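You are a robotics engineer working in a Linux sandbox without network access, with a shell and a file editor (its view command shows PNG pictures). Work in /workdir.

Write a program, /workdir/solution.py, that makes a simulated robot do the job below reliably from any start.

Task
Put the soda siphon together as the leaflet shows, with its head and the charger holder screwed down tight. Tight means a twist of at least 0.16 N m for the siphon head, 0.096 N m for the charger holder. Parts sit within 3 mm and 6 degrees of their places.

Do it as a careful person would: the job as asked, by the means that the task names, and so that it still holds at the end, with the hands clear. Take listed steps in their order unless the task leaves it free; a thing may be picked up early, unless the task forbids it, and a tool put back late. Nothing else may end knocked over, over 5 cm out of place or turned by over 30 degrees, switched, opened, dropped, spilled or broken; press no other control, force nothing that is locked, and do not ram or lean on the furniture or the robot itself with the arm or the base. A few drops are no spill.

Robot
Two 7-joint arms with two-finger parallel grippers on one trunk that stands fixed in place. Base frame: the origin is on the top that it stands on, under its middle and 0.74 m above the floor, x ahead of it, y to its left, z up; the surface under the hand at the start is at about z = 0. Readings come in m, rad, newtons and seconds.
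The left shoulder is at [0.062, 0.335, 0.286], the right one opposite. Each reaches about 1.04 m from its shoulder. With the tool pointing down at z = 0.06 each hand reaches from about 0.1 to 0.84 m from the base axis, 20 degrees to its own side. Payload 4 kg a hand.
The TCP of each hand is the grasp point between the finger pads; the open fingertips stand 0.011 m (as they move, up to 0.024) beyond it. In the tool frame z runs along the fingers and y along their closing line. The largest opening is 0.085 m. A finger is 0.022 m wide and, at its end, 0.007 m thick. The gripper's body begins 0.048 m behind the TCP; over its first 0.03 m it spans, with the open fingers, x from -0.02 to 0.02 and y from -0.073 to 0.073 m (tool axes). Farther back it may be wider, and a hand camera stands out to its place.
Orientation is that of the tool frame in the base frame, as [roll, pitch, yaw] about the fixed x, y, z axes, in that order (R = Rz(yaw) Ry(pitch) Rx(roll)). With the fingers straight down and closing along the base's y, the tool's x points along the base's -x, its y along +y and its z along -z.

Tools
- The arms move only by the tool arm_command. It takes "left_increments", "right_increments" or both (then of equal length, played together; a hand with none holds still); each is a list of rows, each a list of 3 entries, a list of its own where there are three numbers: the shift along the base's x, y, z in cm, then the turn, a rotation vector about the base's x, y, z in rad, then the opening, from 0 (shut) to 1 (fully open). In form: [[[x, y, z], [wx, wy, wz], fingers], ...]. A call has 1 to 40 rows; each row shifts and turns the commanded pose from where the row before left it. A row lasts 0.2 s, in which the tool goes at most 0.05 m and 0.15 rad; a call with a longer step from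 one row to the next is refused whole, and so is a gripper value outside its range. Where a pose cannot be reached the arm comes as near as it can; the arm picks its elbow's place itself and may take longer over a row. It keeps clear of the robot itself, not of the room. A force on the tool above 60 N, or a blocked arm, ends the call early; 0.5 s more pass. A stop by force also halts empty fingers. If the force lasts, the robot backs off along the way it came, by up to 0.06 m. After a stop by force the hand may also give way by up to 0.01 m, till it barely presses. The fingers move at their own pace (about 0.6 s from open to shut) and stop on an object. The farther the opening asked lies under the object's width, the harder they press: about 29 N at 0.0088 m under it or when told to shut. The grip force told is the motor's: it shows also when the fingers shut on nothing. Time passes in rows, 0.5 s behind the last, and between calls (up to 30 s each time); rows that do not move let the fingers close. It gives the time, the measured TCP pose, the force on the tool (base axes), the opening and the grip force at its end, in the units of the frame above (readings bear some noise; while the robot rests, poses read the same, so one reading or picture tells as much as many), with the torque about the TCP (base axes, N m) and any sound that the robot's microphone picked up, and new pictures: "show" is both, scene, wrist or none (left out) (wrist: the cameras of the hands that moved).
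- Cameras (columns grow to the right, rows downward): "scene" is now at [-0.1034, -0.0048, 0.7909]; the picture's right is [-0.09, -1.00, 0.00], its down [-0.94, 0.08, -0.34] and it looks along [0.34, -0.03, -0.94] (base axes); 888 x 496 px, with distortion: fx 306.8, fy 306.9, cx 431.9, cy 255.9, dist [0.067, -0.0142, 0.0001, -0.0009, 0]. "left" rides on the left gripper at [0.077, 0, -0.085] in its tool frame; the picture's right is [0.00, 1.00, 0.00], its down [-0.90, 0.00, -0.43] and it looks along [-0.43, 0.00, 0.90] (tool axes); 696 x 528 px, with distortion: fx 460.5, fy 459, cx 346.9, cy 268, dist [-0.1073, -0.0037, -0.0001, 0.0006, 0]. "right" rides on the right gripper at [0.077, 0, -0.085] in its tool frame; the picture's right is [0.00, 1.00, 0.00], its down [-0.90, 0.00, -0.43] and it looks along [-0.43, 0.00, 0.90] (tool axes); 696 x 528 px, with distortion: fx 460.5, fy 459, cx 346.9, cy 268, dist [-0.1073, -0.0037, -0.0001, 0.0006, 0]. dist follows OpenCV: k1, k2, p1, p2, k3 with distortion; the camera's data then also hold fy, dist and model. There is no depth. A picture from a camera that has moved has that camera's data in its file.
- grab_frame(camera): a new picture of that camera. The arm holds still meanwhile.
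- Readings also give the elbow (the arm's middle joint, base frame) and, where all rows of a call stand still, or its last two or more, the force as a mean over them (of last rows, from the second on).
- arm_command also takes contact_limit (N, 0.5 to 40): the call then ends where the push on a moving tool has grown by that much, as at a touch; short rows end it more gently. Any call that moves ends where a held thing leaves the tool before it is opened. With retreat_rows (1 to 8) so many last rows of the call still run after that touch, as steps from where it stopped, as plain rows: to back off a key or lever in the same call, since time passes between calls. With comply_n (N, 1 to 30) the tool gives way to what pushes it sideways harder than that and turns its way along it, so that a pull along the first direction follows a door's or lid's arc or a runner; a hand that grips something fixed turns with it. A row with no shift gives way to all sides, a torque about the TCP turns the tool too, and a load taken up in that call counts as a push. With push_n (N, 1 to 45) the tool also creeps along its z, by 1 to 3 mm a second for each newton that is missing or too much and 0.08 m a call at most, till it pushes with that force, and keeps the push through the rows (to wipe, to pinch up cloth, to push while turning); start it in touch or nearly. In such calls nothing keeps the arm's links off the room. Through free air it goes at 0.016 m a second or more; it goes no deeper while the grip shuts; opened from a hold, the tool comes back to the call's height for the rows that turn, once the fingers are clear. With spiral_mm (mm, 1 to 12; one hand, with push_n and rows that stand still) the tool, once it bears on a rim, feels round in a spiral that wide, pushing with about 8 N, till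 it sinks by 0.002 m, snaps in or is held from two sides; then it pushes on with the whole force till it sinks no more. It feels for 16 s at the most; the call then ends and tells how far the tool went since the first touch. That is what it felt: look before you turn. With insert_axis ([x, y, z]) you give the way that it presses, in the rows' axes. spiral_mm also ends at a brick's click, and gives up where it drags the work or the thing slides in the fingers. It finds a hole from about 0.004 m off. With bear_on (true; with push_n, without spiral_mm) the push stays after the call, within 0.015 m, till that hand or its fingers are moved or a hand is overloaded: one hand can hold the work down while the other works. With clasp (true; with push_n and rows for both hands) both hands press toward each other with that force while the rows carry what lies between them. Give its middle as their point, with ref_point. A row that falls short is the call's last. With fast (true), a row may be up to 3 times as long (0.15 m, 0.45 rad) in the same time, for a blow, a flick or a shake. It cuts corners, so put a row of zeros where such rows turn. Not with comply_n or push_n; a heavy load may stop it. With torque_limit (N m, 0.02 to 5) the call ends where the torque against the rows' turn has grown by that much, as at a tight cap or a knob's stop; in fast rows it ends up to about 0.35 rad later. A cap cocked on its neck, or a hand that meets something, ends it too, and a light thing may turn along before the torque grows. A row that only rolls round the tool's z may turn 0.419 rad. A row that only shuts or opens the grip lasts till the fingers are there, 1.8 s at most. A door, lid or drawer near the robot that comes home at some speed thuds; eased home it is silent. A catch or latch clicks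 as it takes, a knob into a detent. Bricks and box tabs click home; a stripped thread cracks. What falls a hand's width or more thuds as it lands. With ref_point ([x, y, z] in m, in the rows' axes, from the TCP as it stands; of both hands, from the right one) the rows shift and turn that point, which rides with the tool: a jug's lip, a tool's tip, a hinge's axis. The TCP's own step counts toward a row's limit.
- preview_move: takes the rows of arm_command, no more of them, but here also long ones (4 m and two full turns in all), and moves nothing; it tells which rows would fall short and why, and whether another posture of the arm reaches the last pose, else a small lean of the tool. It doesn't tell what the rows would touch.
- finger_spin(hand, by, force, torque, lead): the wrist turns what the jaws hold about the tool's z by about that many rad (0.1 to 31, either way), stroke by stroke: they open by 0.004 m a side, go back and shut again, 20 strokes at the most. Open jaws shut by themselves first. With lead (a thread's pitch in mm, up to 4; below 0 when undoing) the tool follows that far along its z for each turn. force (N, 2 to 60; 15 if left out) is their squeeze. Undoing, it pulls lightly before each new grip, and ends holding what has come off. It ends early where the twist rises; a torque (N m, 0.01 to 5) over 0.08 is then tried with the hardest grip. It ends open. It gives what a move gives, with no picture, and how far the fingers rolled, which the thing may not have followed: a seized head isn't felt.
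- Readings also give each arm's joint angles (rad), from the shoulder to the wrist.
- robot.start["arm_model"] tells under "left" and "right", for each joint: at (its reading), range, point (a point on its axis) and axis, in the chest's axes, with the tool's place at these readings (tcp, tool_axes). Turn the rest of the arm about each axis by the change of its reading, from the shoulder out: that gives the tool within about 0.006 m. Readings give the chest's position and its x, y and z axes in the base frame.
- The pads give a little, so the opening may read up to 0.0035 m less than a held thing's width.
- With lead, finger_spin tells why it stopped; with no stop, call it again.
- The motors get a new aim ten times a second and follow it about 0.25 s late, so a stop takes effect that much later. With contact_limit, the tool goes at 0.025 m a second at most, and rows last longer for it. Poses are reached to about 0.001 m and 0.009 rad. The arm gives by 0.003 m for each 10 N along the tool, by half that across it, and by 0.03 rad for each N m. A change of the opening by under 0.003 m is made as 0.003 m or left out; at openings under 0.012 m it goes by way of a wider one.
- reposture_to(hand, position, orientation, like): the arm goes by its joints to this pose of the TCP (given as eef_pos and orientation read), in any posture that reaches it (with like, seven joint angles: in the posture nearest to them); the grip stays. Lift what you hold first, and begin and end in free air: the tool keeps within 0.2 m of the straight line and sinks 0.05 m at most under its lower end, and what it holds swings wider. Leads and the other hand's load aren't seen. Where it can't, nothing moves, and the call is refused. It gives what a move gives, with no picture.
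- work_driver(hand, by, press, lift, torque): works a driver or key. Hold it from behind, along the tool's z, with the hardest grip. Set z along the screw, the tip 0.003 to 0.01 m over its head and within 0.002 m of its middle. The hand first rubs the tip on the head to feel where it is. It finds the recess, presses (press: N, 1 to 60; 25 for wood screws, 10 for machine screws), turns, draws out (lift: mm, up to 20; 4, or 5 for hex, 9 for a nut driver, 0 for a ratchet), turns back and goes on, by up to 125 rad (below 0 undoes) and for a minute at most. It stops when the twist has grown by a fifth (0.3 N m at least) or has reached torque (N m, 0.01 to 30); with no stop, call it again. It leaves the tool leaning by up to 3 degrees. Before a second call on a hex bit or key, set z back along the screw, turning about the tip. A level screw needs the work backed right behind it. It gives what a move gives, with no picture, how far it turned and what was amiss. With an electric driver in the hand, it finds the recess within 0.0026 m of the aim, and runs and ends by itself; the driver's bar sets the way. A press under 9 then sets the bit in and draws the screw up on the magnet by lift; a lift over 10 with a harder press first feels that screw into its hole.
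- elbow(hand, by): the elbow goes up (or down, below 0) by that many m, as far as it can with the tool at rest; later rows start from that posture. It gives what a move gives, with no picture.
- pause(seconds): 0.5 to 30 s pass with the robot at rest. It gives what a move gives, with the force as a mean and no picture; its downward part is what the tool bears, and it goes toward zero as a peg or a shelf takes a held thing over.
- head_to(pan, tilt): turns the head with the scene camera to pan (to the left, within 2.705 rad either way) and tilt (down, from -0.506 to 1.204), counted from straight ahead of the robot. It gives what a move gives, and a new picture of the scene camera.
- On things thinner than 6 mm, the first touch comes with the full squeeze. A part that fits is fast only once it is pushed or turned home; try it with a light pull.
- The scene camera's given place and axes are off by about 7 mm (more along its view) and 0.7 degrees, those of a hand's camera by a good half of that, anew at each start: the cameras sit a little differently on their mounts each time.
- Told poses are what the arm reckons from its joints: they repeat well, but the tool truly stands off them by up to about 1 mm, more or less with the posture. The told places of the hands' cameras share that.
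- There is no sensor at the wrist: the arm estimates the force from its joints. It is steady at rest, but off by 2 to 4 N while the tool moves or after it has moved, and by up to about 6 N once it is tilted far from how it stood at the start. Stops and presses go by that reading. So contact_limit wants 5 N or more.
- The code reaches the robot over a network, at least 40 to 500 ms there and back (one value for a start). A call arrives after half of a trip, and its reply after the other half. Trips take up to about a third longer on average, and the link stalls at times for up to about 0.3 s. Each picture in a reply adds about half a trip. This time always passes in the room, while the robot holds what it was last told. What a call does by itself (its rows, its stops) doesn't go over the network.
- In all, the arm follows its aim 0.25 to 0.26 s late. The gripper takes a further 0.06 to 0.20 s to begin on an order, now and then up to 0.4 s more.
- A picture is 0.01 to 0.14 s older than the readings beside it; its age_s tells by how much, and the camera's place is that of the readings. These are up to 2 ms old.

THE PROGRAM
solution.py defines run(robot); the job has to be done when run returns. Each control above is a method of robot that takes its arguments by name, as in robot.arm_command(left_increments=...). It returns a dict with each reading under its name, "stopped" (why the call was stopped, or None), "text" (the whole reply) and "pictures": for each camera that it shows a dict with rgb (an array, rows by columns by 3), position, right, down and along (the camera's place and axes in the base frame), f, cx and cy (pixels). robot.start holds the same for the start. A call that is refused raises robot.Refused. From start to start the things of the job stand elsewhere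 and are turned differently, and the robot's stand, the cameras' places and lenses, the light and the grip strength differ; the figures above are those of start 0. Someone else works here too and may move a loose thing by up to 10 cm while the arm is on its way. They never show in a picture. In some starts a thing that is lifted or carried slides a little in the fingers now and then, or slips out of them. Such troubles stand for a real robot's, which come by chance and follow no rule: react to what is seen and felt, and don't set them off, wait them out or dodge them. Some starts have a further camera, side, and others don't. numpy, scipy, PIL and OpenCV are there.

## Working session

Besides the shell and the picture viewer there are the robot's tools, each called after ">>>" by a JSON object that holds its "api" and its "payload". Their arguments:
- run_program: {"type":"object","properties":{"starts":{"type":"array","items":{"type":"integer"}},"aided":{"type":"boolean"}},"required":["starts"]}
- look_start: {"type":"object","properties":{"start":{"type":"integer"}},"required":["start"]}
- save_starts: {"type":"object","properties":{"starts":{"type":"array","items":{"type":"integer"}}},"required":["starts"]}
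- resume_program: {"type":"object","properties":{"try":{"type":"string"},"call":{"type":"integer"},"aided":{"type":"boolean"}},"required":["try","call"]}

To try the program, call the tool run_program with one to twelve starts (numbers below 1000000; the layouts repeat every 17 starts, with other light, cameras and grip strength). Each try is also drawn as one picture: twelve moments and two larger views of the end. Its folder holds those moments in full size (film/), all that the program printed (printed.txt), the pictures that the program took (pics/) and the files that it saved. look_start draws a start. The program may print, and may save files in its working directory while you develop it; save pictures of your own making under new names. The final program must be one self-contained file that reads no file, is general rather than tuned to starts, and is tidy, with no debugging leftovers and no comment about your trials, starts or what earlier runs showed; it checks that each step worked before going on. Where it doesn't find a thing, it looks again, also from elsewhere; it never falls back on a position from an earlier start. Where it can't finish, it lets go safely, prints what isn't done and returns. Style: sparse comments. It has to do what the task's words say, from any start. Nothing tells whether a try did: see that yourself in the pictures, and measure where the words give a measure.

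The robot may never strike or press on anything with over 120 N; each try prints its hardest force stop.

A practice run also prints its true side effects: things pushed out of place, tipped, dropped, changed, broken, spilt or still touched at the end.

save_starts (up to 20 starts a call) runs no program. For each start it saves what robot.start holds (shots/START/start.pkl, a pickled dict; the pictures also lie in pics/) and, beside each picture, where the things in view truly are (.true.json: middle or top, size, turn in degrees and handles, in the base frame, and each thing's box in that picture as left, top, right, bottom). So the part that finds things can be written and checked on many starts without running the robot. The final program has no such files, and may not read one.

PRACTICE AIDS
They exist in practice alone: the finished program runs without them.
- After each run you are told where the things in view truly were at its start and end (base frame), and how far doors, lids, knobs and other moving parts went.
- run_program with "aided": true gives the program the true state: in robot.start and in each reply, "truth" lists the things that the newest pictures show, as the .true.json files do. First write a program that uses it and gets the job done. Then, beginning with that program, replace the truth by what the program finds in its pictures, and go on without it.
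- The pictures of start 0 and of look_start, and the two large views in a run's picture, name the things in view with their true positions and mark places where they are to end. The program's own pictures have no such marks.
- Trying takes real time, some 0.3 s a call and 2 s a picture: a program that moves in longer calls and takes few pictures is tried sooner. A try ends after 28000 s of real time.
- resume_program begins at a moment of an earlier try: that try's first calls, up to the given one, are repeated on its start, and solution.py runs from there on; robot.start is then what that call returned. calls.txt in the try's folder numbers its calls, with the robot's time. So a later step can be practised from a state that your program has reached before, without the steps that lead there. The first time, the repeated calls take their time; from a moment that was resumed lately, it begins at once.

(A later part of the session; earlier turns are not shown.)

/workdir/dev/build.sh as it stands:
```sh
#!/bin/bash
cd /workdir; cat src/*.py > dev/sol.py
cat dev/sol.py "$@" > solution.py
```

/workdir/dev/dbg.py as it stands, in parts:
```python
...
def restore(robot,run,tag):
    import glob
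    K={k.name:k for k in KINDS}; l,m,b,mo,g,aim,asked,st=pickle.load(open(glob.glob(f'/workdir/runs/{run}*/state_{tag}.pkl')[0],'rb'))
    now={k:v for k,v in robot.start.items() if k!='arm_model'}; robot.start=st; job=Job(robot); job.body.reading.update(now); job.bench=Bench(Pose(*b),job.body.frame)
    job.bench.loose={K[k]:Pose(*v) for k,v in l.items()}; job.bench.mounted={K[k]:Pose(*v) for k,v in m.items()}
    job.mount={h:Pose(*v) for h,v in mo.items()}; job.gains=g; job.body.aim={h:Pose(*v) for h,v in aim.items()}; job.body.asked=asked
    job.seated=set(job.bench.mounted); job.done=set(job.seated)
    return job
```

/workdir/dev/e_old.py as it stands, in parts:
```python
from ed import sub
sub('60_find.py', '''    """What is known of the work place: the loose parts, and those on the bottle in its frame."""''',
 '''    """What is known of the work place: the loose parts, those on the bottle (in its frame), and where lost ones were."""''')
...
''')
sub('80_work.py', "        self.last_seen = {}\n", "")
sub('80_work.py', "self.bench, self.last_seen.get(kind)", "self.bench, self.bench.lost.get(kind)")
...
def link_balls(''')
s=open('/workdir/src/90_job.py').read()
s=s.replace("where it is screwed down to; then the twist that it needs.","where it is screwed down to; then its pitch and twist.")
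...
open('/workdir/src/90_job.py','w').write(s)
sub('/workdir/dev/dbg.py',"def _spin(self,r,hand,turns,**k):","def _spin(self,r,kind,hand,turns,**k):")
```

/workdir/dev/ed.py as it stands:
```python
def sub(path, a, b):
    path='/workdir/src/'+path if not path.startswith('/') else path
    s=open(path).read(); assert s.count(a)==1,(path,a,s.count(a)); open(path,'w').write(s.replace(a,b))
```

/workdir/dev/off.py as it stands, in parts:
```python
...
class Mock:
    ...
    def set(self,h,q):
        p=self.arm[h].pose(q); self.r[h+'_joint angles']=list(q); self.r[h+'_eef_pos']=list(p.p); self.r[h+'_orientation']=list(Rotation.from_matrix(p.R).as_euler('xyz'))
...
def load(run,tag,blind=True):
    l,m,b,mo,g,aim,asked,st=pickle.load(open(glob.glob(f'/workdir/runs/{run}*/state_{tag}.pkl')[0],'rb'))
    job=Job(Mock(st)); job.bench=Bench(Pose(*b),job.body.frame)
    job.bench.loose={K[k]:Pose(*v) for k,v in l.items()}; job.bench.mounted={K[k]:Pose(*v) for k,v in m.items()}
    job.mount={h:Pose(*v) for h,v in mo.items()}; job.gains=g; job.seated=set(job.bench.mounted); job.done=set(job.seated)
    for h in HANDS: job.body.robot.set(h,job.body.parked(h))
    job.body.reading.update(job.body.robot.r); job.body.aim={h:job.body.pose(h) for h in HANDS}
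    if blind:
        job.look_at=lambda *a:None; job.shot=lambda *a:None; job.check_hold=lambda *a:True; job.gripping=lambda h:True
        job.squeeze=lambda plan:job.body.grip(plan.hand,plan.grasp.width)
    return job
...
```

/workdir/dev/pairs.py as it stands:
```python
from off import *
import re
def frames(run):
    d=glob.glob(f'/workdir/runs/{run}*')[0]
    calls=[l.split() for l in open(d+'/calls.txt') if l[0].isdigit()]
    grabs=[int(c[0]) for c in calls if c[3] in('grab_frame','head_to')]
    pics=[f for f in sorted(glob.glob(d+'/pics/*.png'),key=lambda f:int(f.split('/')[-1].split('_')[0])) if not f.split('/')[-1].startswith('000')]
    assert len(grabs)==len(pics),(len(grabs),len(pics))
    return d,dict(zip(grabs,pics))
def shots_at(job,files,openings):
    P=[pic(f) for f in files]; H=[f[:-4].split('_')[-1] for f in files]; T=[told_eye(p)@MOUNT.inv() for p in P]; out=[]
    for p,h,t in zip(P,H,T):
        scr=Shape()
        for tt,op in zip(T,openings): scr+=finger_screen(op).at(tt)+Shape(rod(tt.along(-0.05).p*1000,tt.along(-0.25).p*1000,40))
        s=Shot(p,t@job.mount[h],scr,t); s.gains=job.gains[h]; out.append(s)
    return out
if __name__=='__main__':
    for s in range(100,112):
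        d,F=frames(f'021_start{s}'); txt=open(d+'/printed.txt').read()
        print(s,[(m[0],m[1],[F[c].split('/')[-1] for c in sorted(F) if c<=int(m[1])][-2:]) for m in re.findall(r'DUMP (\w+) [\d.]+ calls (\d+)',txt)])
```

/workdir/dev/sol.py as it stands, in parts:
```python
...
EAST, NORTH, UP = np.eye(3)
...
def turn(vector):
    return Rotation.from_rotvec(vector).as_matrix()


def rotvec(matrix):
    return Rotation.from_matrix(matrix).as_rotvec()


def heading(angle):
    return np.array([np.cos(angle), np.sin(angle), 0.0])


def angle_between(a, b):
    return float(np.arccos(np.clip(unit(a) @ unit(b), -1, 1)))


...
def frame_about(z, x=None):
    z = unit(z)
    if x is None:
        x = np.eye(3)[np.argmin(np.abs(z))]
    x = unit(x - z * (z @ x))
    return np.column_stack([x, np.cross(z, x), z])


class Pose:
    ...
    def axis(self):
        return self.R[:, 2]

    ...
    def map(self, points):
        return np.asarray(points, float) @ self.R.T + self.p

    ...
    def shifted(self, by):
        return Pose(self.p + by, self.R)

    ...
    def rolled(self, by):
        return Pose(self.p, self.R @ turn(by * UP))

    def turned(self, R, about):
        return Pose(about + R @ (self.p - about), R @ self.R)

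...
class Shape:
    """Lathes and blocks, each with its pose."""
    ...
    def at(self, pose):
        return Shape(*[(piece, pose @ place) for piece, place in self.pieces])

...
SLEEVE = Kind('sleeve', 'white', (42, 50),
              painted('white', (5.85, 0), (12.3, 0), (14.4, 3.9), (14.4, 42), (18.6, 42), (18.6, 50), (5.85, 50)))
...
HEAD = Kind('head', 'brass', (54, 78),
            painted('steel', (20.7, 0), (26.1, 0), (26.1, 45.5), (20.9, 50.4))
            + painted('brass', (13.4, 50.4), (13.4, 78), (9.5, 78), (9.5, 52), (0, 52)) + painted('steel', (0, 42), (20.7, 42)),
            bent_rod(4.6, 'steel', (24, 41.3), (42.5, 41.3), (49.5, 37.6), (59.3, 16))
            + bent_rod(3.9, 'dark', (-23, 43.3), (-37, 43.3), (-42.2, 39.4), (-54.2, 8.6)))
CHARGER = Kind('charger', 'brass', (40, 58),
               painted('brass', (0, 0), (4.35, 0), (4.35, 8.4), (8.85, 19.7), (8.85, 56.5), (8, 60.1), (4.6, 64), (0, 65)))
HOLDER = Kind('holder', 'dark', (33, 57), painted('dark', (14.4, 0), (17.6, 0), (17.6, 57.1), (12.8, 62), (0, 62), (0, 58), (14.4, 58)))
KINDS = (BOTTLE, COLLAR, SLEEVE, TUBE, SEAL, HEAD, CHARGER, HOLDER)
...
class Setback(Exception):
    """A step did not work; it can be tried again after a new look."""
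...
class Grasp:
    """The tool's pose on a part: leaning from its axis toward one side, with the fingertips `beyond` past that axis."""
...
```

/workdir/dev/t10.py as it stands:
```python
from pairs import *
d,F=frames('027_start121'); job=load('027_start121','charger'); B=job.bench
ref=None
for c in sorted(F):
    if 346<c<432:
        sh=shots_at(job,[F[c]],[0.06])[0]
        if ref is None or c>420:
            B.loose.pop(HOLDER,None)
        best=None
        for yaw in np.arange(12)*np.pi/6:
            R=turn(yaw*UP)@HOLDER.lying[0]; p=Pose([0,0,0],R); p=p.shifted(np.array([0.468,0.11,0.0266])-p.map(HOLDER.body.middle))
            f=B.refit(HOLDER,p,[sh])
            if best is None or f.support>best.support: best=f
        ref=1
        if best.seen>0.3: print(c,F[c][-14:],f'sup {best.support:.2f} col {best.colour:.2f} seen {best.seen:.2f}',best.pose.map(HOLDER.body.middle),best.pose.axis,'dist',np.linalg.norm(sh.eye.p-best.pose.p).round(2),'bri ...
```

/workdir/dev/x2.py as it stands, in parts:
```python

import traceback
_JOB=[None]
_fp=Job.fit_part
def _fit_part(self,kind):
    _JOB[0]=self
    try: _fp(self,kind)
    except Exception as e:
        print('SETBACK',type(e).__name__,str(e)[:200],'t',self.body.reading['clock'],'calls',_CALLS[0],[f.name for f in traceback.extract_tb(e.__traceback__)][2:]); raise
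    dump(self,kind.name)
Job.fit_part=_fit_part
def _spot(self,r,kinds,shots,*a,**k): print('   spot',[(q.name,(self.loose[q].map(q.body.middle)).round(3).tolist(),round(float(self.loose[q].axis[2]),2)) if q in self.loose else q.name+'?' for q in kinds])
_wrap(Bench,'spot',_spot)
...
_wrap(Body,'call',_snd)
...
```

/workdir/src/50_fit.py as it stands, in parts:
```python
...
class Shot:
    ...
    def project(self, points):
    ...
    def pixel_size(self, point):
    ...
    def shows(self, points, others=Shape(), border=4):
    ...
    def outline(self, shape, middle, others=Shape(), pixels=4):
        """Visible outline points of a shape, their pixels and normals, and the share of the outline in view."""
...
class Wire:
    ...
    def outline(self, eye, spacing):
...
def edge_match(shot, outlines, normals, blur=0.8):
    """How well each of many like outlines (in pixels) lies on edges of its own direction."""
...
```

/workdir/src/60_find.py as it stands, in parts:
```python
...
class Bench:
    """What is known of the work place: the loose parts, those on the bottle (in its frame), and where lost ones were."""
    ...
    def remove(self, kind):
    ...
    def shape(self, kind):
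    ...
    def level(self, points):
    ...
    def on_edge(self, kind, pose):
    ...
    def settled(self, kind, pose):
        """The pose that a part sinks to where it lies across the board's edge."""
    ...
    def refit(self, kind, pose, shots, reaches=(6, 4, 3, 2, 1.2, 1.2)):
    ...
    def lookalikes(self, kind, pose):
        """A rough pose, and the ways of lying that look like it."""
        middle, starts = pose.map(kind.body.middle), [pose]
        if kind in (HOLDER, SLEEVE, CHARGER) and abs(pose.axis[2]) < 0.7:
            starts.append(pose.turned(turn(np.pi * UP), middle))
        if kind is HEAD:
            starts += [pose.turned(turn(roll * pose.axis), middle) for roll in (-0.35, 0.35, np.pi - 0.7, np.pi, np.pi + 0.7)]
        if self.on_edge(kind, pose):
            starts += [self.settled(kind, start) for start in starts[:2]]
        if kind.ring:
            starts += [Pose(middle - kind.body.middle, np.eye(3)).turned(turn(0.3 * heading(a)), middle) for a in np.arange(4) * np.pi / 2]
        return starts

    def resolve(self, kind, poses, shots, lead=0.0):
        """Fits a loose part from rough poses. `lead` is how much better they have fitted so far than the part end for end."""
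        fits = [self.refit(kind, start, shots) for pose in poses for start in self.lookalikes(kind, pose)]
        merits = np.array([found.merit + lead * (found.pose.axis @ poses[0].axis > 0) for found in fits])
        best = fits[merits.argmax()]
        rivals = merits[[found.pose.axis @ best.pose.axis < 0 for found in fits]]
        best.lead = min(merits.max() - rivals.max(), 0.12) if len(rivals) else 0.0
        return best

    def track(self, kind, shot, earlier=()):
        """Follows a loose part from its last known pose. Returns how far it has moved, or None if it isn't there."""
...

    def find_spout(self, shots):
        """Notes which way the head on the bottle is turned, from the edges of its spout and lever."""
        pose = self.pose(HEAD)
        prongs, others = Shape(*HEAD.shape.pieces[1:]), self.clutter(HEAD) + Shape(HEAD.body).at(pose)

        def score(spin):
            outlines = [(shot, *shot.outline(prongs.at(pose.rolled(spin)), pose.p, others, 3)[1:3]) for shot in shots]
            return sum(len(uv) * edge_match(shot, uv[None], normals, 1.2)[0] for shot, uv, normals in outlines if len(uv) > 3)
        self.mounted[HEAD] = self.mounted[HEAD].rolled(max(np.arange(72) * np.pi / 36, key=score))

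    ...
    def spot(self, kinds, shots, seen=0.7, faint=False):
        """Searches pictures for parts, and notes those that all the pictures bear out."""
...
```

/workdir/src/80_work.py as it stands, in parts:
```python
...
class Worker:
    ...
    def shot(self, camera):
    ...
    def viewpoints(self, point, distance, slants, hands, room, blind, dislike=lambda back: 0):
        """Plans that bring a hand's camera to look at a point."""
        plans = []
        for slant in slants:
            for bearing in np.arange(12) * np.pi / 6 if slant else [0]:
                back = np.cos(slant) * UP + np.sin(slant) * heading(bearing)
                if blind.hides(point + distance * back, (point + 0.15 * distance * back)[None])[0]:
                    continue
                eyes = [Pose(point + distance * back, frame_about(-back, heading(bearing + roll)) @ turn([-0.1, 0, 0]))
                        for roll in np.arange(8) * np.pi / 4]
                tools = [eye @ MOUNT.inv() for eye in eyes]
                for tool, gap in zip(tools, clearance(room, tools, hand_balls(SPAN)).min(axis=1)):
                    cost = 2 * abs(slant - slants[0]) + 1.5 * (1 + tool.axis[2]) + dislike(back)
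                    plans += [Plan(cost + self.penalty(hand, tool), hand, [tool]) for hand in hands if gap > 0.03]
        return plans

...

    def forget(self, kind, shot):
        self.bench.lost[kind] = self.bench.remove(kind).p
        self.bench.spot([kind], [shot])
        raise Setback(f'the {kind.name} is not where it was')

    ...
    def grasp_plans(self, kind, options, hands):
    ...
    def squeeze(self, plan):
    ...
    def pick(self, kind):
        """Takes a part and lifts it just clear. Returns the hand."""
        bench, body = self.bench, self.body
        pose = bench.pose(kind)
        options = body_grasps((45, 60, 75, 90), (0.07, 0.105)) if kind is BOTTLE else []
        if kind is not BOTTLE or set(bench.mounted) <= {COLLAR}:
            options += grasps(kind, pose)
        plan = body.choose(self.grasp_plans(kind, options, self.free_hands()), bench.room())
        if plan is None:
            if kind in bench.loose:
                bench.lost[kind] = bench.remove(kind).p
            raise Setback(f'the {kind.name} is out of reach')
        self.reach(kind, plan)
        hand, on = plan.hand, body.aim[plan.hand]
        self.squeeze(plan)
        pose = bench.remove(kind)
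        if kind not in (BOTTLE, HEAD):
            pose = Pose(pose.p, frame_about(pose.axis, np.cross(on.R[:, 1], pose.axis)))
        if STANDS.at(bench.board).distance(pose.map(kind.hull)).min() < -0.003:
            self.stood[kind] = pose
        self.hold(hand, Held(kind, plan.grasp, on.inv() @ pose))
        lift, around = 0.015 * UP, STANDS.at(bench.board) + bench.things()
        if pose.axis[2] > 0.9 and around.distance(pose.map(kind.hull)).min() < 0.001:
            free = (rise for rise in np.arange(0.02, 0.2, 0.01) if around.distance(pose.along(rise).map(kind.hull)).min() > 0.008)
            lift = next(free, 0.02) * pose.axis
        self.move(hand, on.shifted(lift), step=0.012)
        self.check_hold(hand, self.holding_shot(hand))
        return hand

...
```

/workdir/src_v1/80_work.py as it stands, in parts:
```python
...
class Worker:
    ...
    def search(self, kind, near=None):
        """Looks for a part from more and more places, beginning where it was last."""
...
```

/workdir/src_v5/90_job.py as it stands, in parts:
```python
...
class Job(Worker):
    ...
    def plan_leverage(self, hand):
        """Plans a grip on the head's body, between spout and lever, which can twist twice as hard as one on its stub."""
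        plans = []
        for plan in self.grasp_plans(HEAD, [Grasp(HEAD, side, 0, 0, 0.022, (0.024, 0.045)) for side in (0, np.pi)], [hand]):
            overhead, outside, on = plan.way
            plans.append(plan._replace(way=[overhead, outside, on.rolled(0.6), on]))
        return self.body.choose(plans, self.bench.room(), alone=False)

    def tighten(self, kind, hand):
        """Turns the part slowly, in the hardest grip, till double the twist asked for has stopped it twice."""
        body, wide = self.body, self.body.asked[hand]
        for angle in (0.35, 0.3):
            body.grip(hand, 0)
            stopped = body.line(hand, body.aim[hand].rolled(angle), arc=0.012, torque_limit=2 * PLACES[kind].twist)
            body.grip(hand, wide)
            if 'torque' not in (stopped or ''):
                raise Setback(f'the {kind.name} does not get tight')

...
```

```bash
cd /workdir && cat > /tmp/e.py <<'EOF'
from ed import sub
sub('60_find.py', '''    def find_spout(self, shots):''', '''    def find_spout(self, shot):''')
sub('60_find.py', '''            outlines = [(shot, *shot.outline(prongs.at(pose.rolled(spin)), pose.p, others, 3)[1:3]) for shot in shots]
            return sum(len(uv) * edge_match(shot, uv[None], normals, 1.2)[0] for shot, uv, normals in outlines if len(uv) > 3)
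''', '''            _, uv, normals, _ = shot.outline(prongs.at(pose.rolled(spin)), pose.p, others, 3)
            return len(uv) * edge_match(shot, uv[None], normals, 1.2)[0] if len(uv) > 3 else 0.0
''')
sub('90_job.py', '''        plans = []
        for plan in self.grasp_plans(HEAD, [Grasp(HEAD''', '''        self.bench.find_spout(self.shot(hand))
        plans = []
        for plan in self.grasp_plans(HEAD, [Grasp(HEAD''')
sub('90_job.py', "on.rolled(0.6), on]", "on.rolled(0.66), on]")
sub('90_job.py', "for angle in (0.35, 0.3):", "for angle in (0.46, 0.2):")
sub('80_work.py', '''        self.squeeze(plan)
        pose = bench.remove(kind)
''', '''        try:
            self.squeeze(plan)
        except Setback:
            self.doubt(kind)
            raise
        pose = bench.remove(kind)
''')
sub('80_work.py', '''            if kind in bench.loose:
                bench.lost[kind] = bench.remove(kind).p
            raise Setback(f'the {kind.name} is out of reach')
''', '''            self.doubt(kind)
            raise Setback(f'the {kind.name} is out of reach')
''')
sub('80_work.py', '''    def forget(self, kind, shot):''', '''    def doubt(self, kind):
        """Has a loose part searched for afresh."""
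        if kind in self.bench.loose:
            self.bench.lost[kind] = self.bench.remove(kind).p

    def forget(self, kind, shot):''')
sub('/workdir/dev/off.py', "    job.mount={h:Pose(*v) for h,v in mo.items()}; job.gains=g; job.seated", "    job.bench.lead={k:0.05 for k in KINDS}; job.mount={h:Pose(*v) for h,v in mo.items()}; job.gains=g; job.seated")
sub('/workdir/dev/dbg.py', "    job.seated=set(job.bench.mounted); job.done=set(job.seated)\n", "    job.seated=set(job.bench.mounted); job.done=set(job.seated); job.bench.lead={k:0.05 for k in KINDS}\n")
EOF
PYTHONPATH=dev python3 /tmp/e.py && dev/build.sh dev/dbg.py dev/x2.py && python3 -c "import solution" && python3 dev/unused.py; grep -n "SETBACK\|DUMP\|reach holder\|spot" runs/027_start119/printed.txt | cut -c1-220 | tail -30; grep -n "SETBACK\|DUMP\|reach holder\|spot" runs/027_start121/printed.txt | cut -c1-200 | tail -24
```

```text
unused ['run']
outline {'eye'}
attrs []
undefined set()
long [(391, 136), (400, 136), (1063, 139), (1180, 138), (1274, 144), (1469, 143), (1610, 144), (1847, 136), (1866, 136)]
1:   spot [('bottle', [0.238, 0.035, 0.09], 1.0), ('collar', [0.208, 0.147, 0.015], 1.0), ('sleeve', [0.112, 0.183, 0.017], 0.11), ('tube', [0.288, 0.281, 0.091], 1.0), ('seal', [0.063, 0.226, 0.005], 1.0), ('head', [0.1
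13:DUMP collar 110.0 calls 72
15:SETBACK Blocked no clear way for the right arm t 113.9 calls 73 ['pick', 'g', 'reach', 'go', 'travel', 'route']
29:DUMP sleeve 203.1 calls 121
48:DUMP tube 272.5 calls 177
60:DUMP seal 321.6 calls 215
92:DUMP head 574.8 calls 304
104:DUMP charger 620.4 calls 341
105:  reach holder right lean 60.0 spare 0.02 cost 4.8 t 620.4
106:SETBACK Setback the holder has moved t 640.4 calls 347 ['pick', 'g', 'reach']
107:  reach holder right lean -135.0 spare 0.009 cost 14.1 t 640.4
108:SETBACK Setback no room at the holder t 643.6 calls 350 ['pick', 'g', 'reach']
109:  reach holder right lean 110.0 spare 0.02 cost 10.8 t 643.6
110:SETBACK Setback the holder has moved t 655.2 calls 353 ['pick', 'g', 'reach']
111:  reach holder right lean 60.0 spare 0.02 cost 6.9 t 655.2
112:SETBACK Setback the holder has moved t 667.9 calls 357 ['pick', 'g', 'reach']
113:  reach holder right lean -135.0 spare 0.02 cost 15.7 t 667.9
114:SETBACK Setback the holder has moved t 671.5 calls 360 ['pick', 'g', 'reach']
115:  reach holder right lean 60.0 spare 0.02 cost 10.1 t 671.5
116:SETBACK Setback the holder has moved t 675.0 calls 363 ['pick', 'g', 'reach']
117:  reach holder right lean -135.0 spare 0.009 cost 20.3 t 675.0
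118:SETBACK Setback the holder has moved t 678.4 calls 366 ['pick', 'g', 'reach']
119:  reach holder right lean 75.0 spare 0.02 cost 12.8 t 678.4
123:SETBACK Setback the holder needs another grip t 702.0 calls 386 ['seat']
124:  reach holder right lean 60.0 spare 0.02 cost 2.8 t 702.0
138:  reach holder right lean 0.0 spare 0.02 cost 0.5 t 758.1
152:DUMP holder 941.5 calls 465
108:   spot [('holder', [0.468, 0.11, 0.027], 0.01)]
109:  reach holder right lean 60.0 spare 0.02 cost 3.1 t 672.3
110:   spot ['holder?']
111:SETBACK Setback the holder is not where it was t 680.1 calls 377 ['pick', 'g', 'reach', 'look_at', 'forget']
112:   spot ['holder?']
113:   spot ['holder?']
114:   spot ['holder?']
115:   spot ['holder?']
116:   spot ['holder?']
117:   spot ['holder?']
118:   spot [('holder', [0.468, 0.11, 0.027], 0.01)]
119:  reach holder left lean 60.0 spare 0.02 cost 3.5 t 733.1
120:   spot ['holder?']
121:SETBACK Setback the holder is not where it was t 743.0 calls 402 ['pick', 'g', 'reach', 'look_at', 'forget']
122:   spot ['holder?']
123:   spot ['holder?']
124:   spot ['holder?']
125:   spot ['holder?']
126:   spot ['holder?']
127:   spot ['holder?']
128:   spot [('holder', [0.467, 0.109, 0.027], 0.02)]
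129:  reach holder right lean 60.0 spare 0.02 cost 3.4 t 785.8
141:  reach holder right lean 0.0 spare 0.02 cost 0.5 t 847.9
157:DUMP holder 1038.7 calls 499
```

```bash
cd /workdir/dev && cat > t13.py <<'EOF'
from pairs import *
for run,lo,hi in (('027_start119',341,378),('027_start121',346,432)):
  for flip in (0,1):
    d,F=frames(run); job=load(run,'charger'); B=job.bench
    if run.endswith('121'):
        R=HOLDER.lying[0]
    if HOLDER not in B.loose: print('no holder'); continue
    p=B.loose[HOLDER]
    if flip: B.loose[HOLDER]=p.turned(turn(np.pi*UP),p.map(HOLDER.body.middle))
    print(run,'flip',flip,B.loose[HOLDER].map(HOLDER.body.middle),B.loose[HOLDER].axis)
    for c in sorted(F):
        if lo<c<hi:
            sh=shots_at(job,[F[c]],[0.05])[0]
            m=B.loose[HOLDER].map(HOLDER.body.middle)
            if not sh.shows(m[None])[0] or np.linalg.norm(sh.eye.p-m)>0.3: continue
            r=B.track(HOLDER,sh)
            print('  ',c,r and round(r*1000,1),B.loose[HOLDER].axis,round(B.lead[HOLDER],2),flush=True)
EOF
python3 t13.py
```

```text
027_start119 flip 0 [0.095 0.003 0.018] [ 0.883  0.469 -0.013]
   346 0.9 [ 0.886  0.463 -0.016] 0.02
   350 0.7 [0.883 0.469 0.003] 0.12
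   353 2.0 [ 0.882  0.471 -0.001] 0.12
   357 1.7 [ 0.883  0.469 -0.007] 0.02
   360 0.6 [ 0.884  0.468 -0.002] 0.12
   363 0.7 [ 0.884  0.467 -0.009] 0.07
   366 0.5 [0.883 0.469 0.003] 0.12
   369 0.4 [ 0.883  0.47  -0.005] 0.12
   371 1.0 [ 0.884  0.467 -0.005] 0.12
   376 None [ 0.884  0.467 -0.005] 0.12
027_start119 flip 1 [0.095 0.003 0.018] [-0.883 -0.469 -0.013]
   346 3.6 [-0.891 -0.447  0.079] 0.08
   350 3.0 [-0.907 -0.381  0.18 ] 0.08
   353 4.9 [0.874 0.484 0.047] 0.04
   357 4.3 [-0.889 -0.441  0.121] 0.08
   360 1.2 [-0.906 -0.385  0.173] 0.06
   363 1.2 [-0.891 -0.419  0.172] 0.12
   366 1.3 [-0.907 -0.375  0.191] 0.12
   369 2.8 [-0.882 -0.395  0.257] 0.12
   371 None [-0.882 -0.395  0.257] 0.12
   376 None [-0.882 -0.395  0.257] 0.12
027_start121 flip 0 [ 0.165 -0.087  0.018] [-0.319 -0.947 -0.014]
027_start121 flip 1 [ 0.165 -0.087  0.018] [ 0.319  0.947 -0.014]
```

```bash
cd /workdir/dev && cat > t14.py <<'EOF'
from pairs import *
run,lo,hi='027_start119',341,374
d,F=frames(run); job=load(run,'charger'); B=job.bench; k=HOLDER
p=B.settled(k,B.loose[k]); m=p.map(k.body.middle); q=B.settled(k,p.turned(turn(np.pi*UP),m))
ims=[]
for c in sorted(F):
    if lo<c<hi:
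        sh=shots_at(job,[F[c]],[0.05])[0]
        if not sh.shows(m[None])[0] or np.linalg.norm(sh.eye.p-m)>0.3: continue
        a,b=B.refit(k,p,[sh]),B.refit(k,q,[sh])
        print(c,f'{a.merit:.2f} {a.support:.2f} {a.pose.axis}  | {b.merit:.2f} {b.support:.2f} {b.pose.axis}')
        row=[]
        for f in (a,b):
            cc=sh.project(m); half=0.05/sh.pixel_size(m); z=150/half; M=np.array([[z,0,150-z*cc[0]],[0,z,150-z*cc[1]]])
            im=cv2.warpAffine((255*(np.clip(sh.rgb,0,255)/255)**0.6).astype(np.uint8),M,(300,300),flags=cv2.INTER_CUBIC)
            for u in sh.outline(k.shape.at(f.pose),m,Shape(),pixels=7/z)[1]@M[:,:2].T+M[:,2]: cv2.circle(im,(int(u[0]),int(u[1])),1,(255,0,255),-1)
            row.append(im)
        ims.append(np.vstack(row))
cv2.imwrite('/workdir/pics/a.png',np.hstack(ims[:6])[...,::-1])
EOF
python3 t14.py
```

```text
346 0.83 0.58 [ 0.886  0.464 -0.016]  | 0.88 0.65 [-0.891 -0.444  0.095]
350 0.83 0.61 [0.883 0.469 0.003]  | 0.73 0.52 [-0.886 -0.464  0.006]
353 0.87 0.61 [ 0.882  0.471 -0.   ]  | 0.72 0.47 [-0.889 -0.445  0.109]
357 0.83 0.58 [ 0.883  0.468 -0.007]  | 0.94 0.73 [-0.89  -0.445  0.101]
360 0.84 0.63 [ 0.883  0.469 -0.002]  | 0.76 0.54 [-0.888 -0.459  0.021]
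363 0.81 0.56 [ 0.884  0.468 -0.004]  | 0.88 0.66 [-0.891 -0.445  0.094]
366 0.82 0.60 [0.883 0.47  0.005]  | 0.76 0.54 [-0.887 -0.461  0.017]
369 0.88 0.68 [ 0.882  0.471 -0.003]  | 0.81 0.64 [-0.887 -0.461  0.041]
371 0.89 0.72 [ 0.884  0.467 -0.004]  | 0.71 0.57 [-0.892 -0.448  0.06 ]
```

View /workdir/pics/a.png

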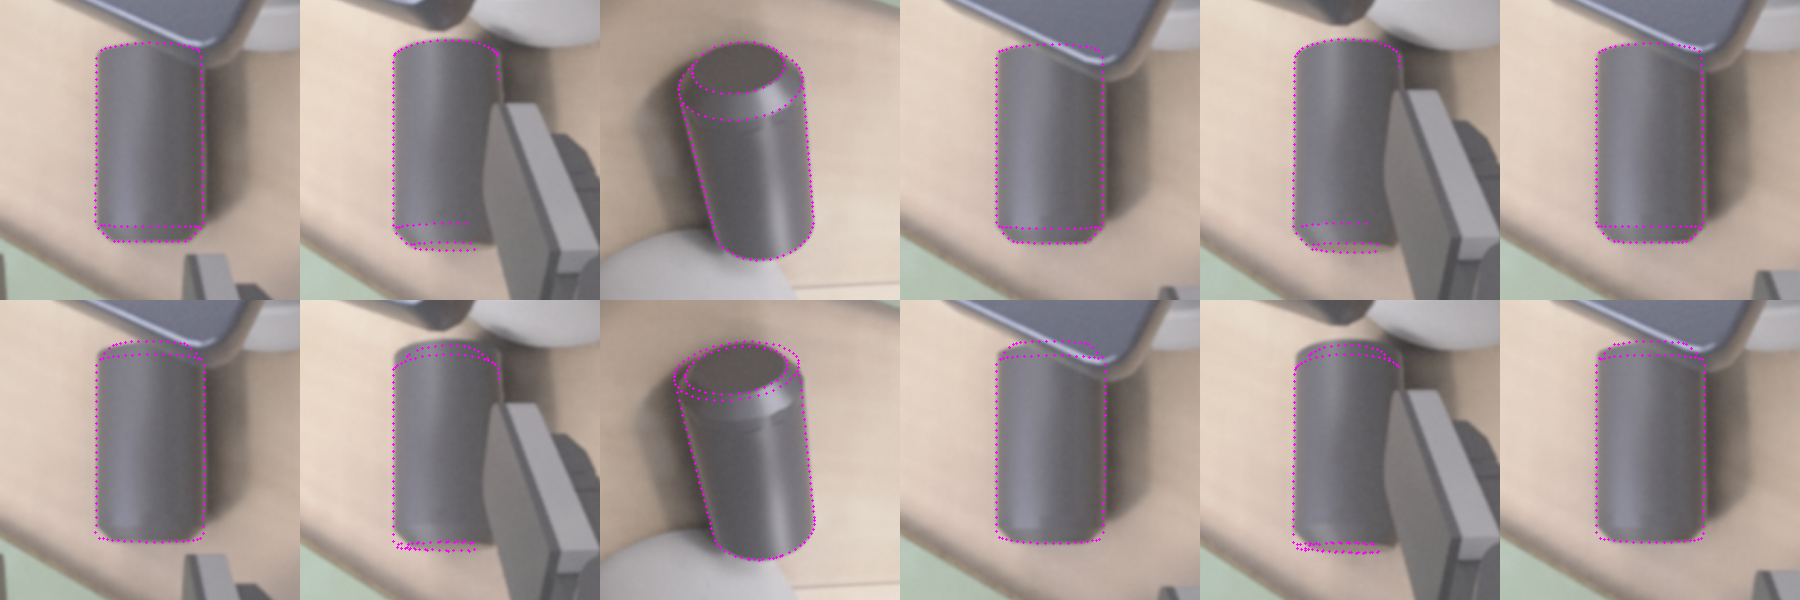

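```bash
cd /workdir && cat > /tmp/e.py <<'EOF'
from ed import sub
sub('60_find.py', '''            starts.append(pose.turned(turn(np.pi * UP), middle))
''', '''            starts.append(self.settled(kind, pose.turned(turn(np.pi * UP), middle)))
''')
EOF
PYTHONPATH=dev python3 /tmp/e.py && dev/build.sh dev/dbg.py dev/x2.py && cd dev && sed -i 's/^    p=B.loose\[HOLDER\]$/    p=B.loose[HOLDER]\n    if run.endswith("121"): p=B.loose[HOLDER]=B.resolve(HOLDER,[Pose([0,0,0],turn(a*UP)@R).shifted(np.array([0.468,0.11,0.0266])-(turn(a*UP)@R)@HOLDER.body.middle) for a in np.arange(6)*np.pi\/6],[shots_at(job,[F[max(c for c in F if c<373)]],[0.085])[0]]).pose/' t13.py && python3 t13.py
```

```text
027_start119 flip 0 [0.095 0.003 0.018] [ 0.883  0.469 -0.013]
   346 4.3 [-0.891 -0.444  0.095] 0.01
   350 2.2 [-0.907 -0.382  0.178] 0.03
   353 5.0 [ 0.882  0.471 -0.   ] 0.12
   357 1.8 [ 0.884  0.467 -0.011] 0.01
   360 0.6 [ 0.883  0.469 -0.002] 0.11
   363 0.7 [ 0.884  0.468 -0.005] 0.03
   366 0.5 [0.883 0.47  0.004] 0.12
   369 0.4 [ 0.883  0.47  -0.005] 0.12
   371 1.0 [ 0.884  0.467 -0.005] 0.12
   376 None [ 0.884  0.467 -0.005] 0.12
027_start119 flip 1 [0.095 0.003 0.018] [-0.883 -0.469 -0.013]
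   346 3.6 [-0.891 -0.447  0.079] 0.08
   350 3.0 [-0.907 -0.381  0.18 ] 0.07
   353 5.1 [ 0.882  0.471 -0.   ] 0.08
   357 3.6 [-0.89  -0.445  0.1  ] 0.02
   360 4.6 [0.883 0.47  0.   ] 0.03
   363 4.2 [-0.891 -0.442  0.103] 0.04
   366 2.4 [-0.907 -0.376  0.188] 0.02
   369 2.8 [-0.882 -0.396  0.256] 0.09
   371 None [-0.882 -0.396  0.256] 0.09
   376 None [-0.882 -0.396  0.256] 0.09
027_start121 flip 0 [0.467 0.103 0.027] [-0.702  0.712  0.006]
   350 None [-0.702  0.712  0.006] 0.05
   377 None [-0.702  0.712  0.006] 0.05
   402 None [-0.702  0.712  0.006] 0.05
   427 None [-0.702  0.712  0.006] 0.05
   429 None [-0.702  0.712  0.006] 0.05
027_start121 flip 1 [0.467 0.103 0.027] [ 0.702 -0.712  0.006]
   350 None [ 0.702 -0.712  0.006] 0.05
   377 None [ 0.702 -0.712  0.006] 0.05
   402 None [ 0.702 -0.712  0.006] 0.05
   427 None [ 0.702 -0.712  0.006] 0.05
   429 None [ 0.702 -0.712  0.006] 0.05
```

```bash
cd /workdir && cat > /tmp/e.py <<'EOF'
from ed import sub
sub('60_find.py', '''        merits = np.array([found.merit + lead * (found.pose.axis @ poses[0].axis > 0) for found in fits])
        best = fits[merits.argmax()]
        rivals = merits[[found.pose.axis @ best.pose.axis < 0 for found in fits]]
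''', '''        axes = np.array([found.pose.axis for found in fits])
        askew = np.minimum(np.abs(axes[:, 2] - kind.lying[0][2, 2]), 0.15) * (not self.on_edge(kind, poses[0]))
        merits = [found.merit for found in fits] + lead * (axes @ poses[0].axis > 0) - askew
        best = fits[merits.argmax()]
        rivals = merits[axes @ best.pose.axis < 0]
''')
EOF
PYTHONPATH=dev python3 /tmp/e.py && dev/build.sh dev/dbg.py dev/x2.py && cd dev && python3 t13.py | head -22; python3 t10.py; grep -n "holder" ../runs/027_start121/*.txt | grep -v printed | head; ls ../runs/027_start121 | grep -v ov_
```

```text
027_start119 flip 0 [0.095 0.003 0.018] [ 0.883  0.469 -0.013]
   346 0.9 [ 0.886  0.463 -0.016] 0.07
   350 0.7 [0.883 0.469 0.003] 0.12
   353 2.0 [ 0.882  0.471 -0.001] 0.12
   357 1.7 [ 0.883  0.469 -0.007] 0.12
   360 0.6 [ 0.884  0.468 -0.002] 0.12
   363 0.7 [ 0.884  0.467 -0.009] 0.12
   366 0.5 [0.883 0.469 0.003] 0.12
   369 0.4 [ 0.883  0.47  -0.005] 0.12
   371 1.0 [ 0.884  0.467 -0.005] 0.12
   376 None [ 0.884  0.467 -0.005] 0.12
027_start119 flip 1 [0.095 0.003 0.018] [-0.883 -0.469 -0.013]
   346 3.6 [-0.891 -0.447  0.079] 0.01
   350 3.5 [0.883 0.469 0.004] 0.12
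   353 1.8 [ 0.882  0.471 -0.001] 0.12
   357 1.7 [ 0.883  0.47  -0.003] 0.11
   360 0.5 [ 0.883  0.469 -0.001] 0.12
   363 0.6 [ 0.883  0.468 -0.003] 0.12
   366 0.6 [0.883 0.47  0.005] 0.12
   369 0.5 [ 0.882  0.47  -0.002] 0.12
   371 1.1 [ 0.884  0.468 -0.005] 0.12
   376 None [ 0.884  0.468 -0.005] 0.12
350 /389_right.png sup 0.44 col 0.97 seen 1.00 [0.468 0.112 0.028] [-0.491 -0.871 -0.009] dist 0.19 bright 78.0
354 s/393_left.png sup 0.42 col 0.94 seen 1.00 [0.469 0.11  0.027] [-0.489 -0.872 -0.005] dist 0.36 bright 72.0
357 s/396_left.png sup 0.42 col 0.94 seen 1.00 [0.469 0.11  0.027] [-0.51  -0.86  -0.007] dist 0.38 bright 79.0
360 s/400_left.png sup 0.38 col 0.96 seen 1.00 [0.469 0.109 0.028] [-0.507 -0.862 -0.031] dist 0.38 bright 80.0
363 s/403_left.png sup 0.38 col 0.92 seen 1.00 [0.468 0.11  0.027] [-0.495 -0.869  0.015] dist 0.41 bright 79.0
366 s/406_left.png sup 0.37 col 0.91 seen 1.00 [0.467 0.11  0.027] [-0.494 -0.87  -0.016] dist 0.42 bright 90.0
373 /414_right.png sup 0.51 col 0.93 seen 0.72 [0.468 0.11  0.027] [-0.501 -0.865  0.015] dist 0.49 bright 100.0
377 /418_right.png sup 0.47 col 0.97 seen 1.00 [0.466 0.111 0.028] [-0.494 -0.869  0.008] dist 0.25 bright 76.0
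381 s/422_left.png sup 0.41 col 0.96 seen 1.00 [0.469 0.11  0.028] [-0.494 -0.869  0.026] dist 0.36 bright 68.0
384 s/425_left.png sup 0.43 col 0.95 seen 1.00 [0.469 0.109 0.027] [-0.494 -0.87   0.007] dist 0.38 bright 76.0
387 s/428_left.png sup 0.38 col 0.96 seen 1.00 [0.469 0.11  0.027] [-0.519 -0.854 -0.029] dist 0.38 bright 80.0
390 s/432_left.png sup 0.36 col 0.93 seen 1.00 [0.468 0.11  0.027] [-0.501 -0.865  0.012] dist 0.41 bright 75.0
393 s/435_left.png sup 0.38 col 0.93 seen 1.00 [0.467 0.11  0.027] [-0.498 -0.867  0.   ] dist 0.42 bright 93.0
399 /441_right.png sup 0.51 col 0.94 seen 0.71 [0.468 0.11  0.027] [-0.502 -0.865  0.008] dist 0.49 bright 98.0
402 s/444_left.png sup 0.32 col 0.96 seen 1.00 [0.468 0.111 0.028] [-0.497 -0.867 -0.037] dist 0.23 bright 65.0
405 s/448_left.png sup 0.46 col 0.93 seen 1.00 [0.469 0.11  0.027] [-0.492 -0.87  -0.008] dist 0.36 bright 82.0
408 s/451_left.png sup 0.44 col 0.94 seen 1.00 [0.469 0.11  0.027] [-0.5   -0.866 -0.016] dist 0.37 bright 76.0
411 s/454_left.png sup 0.38 col 0.95 seen 1.00 [0.469 0.11  0.028] [-0.498 -0.867 -0.026] dist 0.38 bright 80.0
414 s/457_left.png sup 0.41 col 0.82 seen 1.00 [0.464 0.113 0.027] [-0.483 -0.875 -0.004] dist 0.41 bright 87.0
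417 s/460_left.png sup 0.38 col 0.90 seen 0.75 [0.469 0.11  0.027] [-0.5   -0.866  0.002] dist 0.42 bright 103.0
423 /466_right.png sup 0.50 col 0.93 seen 0.71 [0.467 0.11  0.027] [-0.501 -0.865  0.019] dist 0.49 bright 98.0
427 /471_right.png sup 0.52 col 0.98 seen 1.00 [0.467 0.11  0.028] [-0.488 -0.873  0.014] dist 0.25 bright 81.0
429 /473_right.png sup 0.52 col 0.99 seen 1.00 [0.467 0.11  0.027] [-0.489 -0.872 -0.002] dist 0.18 bright 75.0
calls.txt
film
film.png
pics
printed.txt
solution.py
state_charger.pkl
state_collar.pkl
state_head.pkl
state_holder.pkl
state_seal.pkl
state_sleeve.pkl
state_tube.pklTraceback (most recent call last):
  File "/workdir/dev/t13.py", line 18, in <module>
    print('  ',c,r and round(r*1000,1),B.loose[HOLDER].axis,round(B.lead[HOLDER],2),flush=True)
    ~~~~~^^^^^^^^^^^^^^^^^^^^^^^^^^^^^^^^^^^^^^^^^^^^^^^^^^^^^^^^^^^^^^^^^^^^^^^^^^^^^^^^^^^^^^
BrokenPipeError: [Errno 32] Broken pipe
Exception ignored on flushing sys.stdout:
BrokenPipeError: [Errno 32] Broken pipe
```

```bash
cd /workdir/dev && cat > t15.py <<'EOF'
from pairs import *
d,F=frames('027_start121'); job=load('027_start121','charger'); B=job.bench; k=HOLDER
def lie(m,ax):
    R=frame_about(ax); p=Pose([0,0,0],R); return p.shifted(np.array(m)-p.map(k.body.middle))
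for c in (350,377,402,427,429):
    B.loose[k]=lie([0.468,0.11,0.0266],[-0.5,-0.866,0]); B.lead[k]=0.05
    sh=shots_at(job,[F[c]],[0.06])[0]; r=B.track(k,sh); print(c,r,B.loose[k].axis,B.lead[k])
rng=np.random.default_rng(0)
for s in range(117,129):
    run=f'027_start{s}'; d,F=frames(run); job=load(run,'charger'); B=job.bench
    c0=int(re.search(r'DUMP charger [\d.]+ calls (\d+)',open(d+'/printed.txt').read())[1])
    true=B.loose[k]; n=acc=strict=0
    for c in [c for c in sorted(F) if c>c0][:2]:
        sh=shots_at(job,[F[c]],[0.056])[0]
        for t in range(60):
            m=true.map(k.body.middle)+np.r_[rng.uniform(-0.1,0.1,2),0]
            if np.linalg.norm(m-true.map(k.body.middle))<0.03 or not sh.shows(m[None],border=60)[0]: continue
            m[2]=B.level(m)+0.0176
            B.loose[k]=lie(m,heading(rng.uniform(0,6.3))); B.lead[k]=0.05; n+=1
            r=B.track(k,sh)
            if r is not None and np.linalg.norm(B.loose[k].map(k.body.middle)-true.map(k.body.middle))>0.01:
                acc+=1; f=B.refit(k,B.loose[k],[sh],(1.2,)); print('   ',c,round(f.support,2),round(f.colour,2),round(np.linalg.norm(B.loose[k].map(k.body.middle)-true.map(k.body.middle)),3))
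            if n%12==0: break
    print(s,n,acc,flush=True)
EOF
time python3 t15.py
```

```text
350 0.001992031339143744 [-0.491 -0.871 -0.01 ] 0.12
377 0.002456967478631006 [-0.495 -0.869  0.007] 0.12
402 0.0014369052489491528 [-0.498 -0.866 -0.037] 0.12
427 0.00146257772341361 [-0.488 -0.873  0.013] 0.12
429 0.0012310167984440454 [-0.489 -0.872 -0.003] 0.12
117 24 0
118 24 0
119 24 0
120 24 0
121 24 0
122 24 0
123 24 0
124 24 0
125 24 0
126 24 0
127 24 0
128 24 0
real	0m43.622s
user	0m42.762s
sys	0m0.358s
```

```bash
cd /workdir/dev && nproc && cat > t16.py <<'EOF'
from pairs import *
from multiprocessing import Pool
def one(run):
    d,F=frames(run); job=load(run,'collar'); old=dict(job.bench.loose); B=job.bench=Bench(job.bench.board,job.body.frame)
    fs=[F[c] for c in sorted(F)][:15]
    L=[f for f in fs if 'left' in f][3:7]; R=[f for f in fs if 'right' in f][3:7]
    shots=[shots_at(job,[f],[0.085])[0] for f in L+R]
    B.spot(KINDS,shots); out=[]
    for k in KINDS:
        if k not in B.loose: out.append(k.name+'?'); continue
        if k not in old: continue
        p,q=B.loose[k],old[k]; dd=np.linalg.norm(p.map(k.body.middle)-q.map(k.body.middle))*1000; a=np.degrees(angle_between(p.axis,q.axis))
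        if k is HEAD: a=np.degrees(np.linalg.norm(rotvec(p.R@q.R.T)))
        if dd>1.5 or a>3: out.append(f'{k.name} {dd:.1f}mm {a:.0f}deg')
    return run,out,{k.name:round(B.lead[k],2) for k in (SLEEVE,CHARGER,HOLDER) if k in B.lead and abs(B.loose[k].axis[2])<0.7}
if __name__=='__main__':
    runs=[r.split('/')[-1] for r in sorted(glob.glob('/workdir/runs/02[37]*'))]
    with Pool(int(sys.argv[1])) as P:
        for r in P.imap(one,runs): print(*r,flush=True)
EOF
time python3 t16.py $(nproc)
```

```text
2
023_start101 ['bottle 190.5mm 0deg'] {'holder': 0.12}
023_start102 [] {'sleeve': 0.12, 'holder': 0.12}
023_start104 ['bottle 270.3mm 0deg'] {'holder': 0.12}
023_start105 [] {'holder': 0.12}
023_start106 [] {'holder': 0.12}
023_start108 [] {'holder': 0.12}
023_start111 [] {'sleeve': 0.12, 'holder': 0.12}
023_start112 [] {'holder': 0.12}
023_start113 ['bottle 291.9mm 0deg', 'seal 1.8mm 0deg'] {'holder': 0.12}
023_start114 ['bottle 177.7mm 0deg'] {'holder': 0.12}
023_start115 ['bottle 230.4mm 7deg'] {'holder': 0.12}
023_start116 ['bottle 160.9mm 8deg'] {'holder': 0.12}
027_start117 [] {'holder': 0.12}
027_start118 ['bottle 189.3mm 0deg'] {'holder': 0.12}
027_start119 [] {'sleeve': 0.12, 'holder': 0.12}
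027_start120 [] {'holder': 0.12}
027_start121 ['bottle 270.3mm 1deg'] {'holder': 0.12}
027_start122 [] {'holder': 0.12}
027_start123 ['bottle 1.5mm 0deg'] {'holder': 0.12}
027_start124 ['bottle 385.5mm 0deg'] {'holder': 0.12}
027_start125 [] {'holder': 0.12}
027_start126 ['bottle 198.3mm 12deg'] {'holder': 0.12}
027_start127 ['bottle 238.9mm 0deg'] {'holder': 0.12}
027_start128 [] {'sleeve': 0.12, 'holder': 0.12}
real	4m51.683s
user	9m23.630s
sys	0m3.042s
```

```bash
cd /workdir && cp -r src src_v6 && dev/build.sh dev/dbg.py dev/x2.py && python3 -c "import solution" && python3 dev/unused.py
```

```text
unused ['run']
outline {'eye'}
attrs []
undefined set()
long [(391, 136), (400, 136), (1063, 139), (1182, 138), (1276, 144), (1471, 143), (1612, 144), (1849, 136), (1868, 136)]
```

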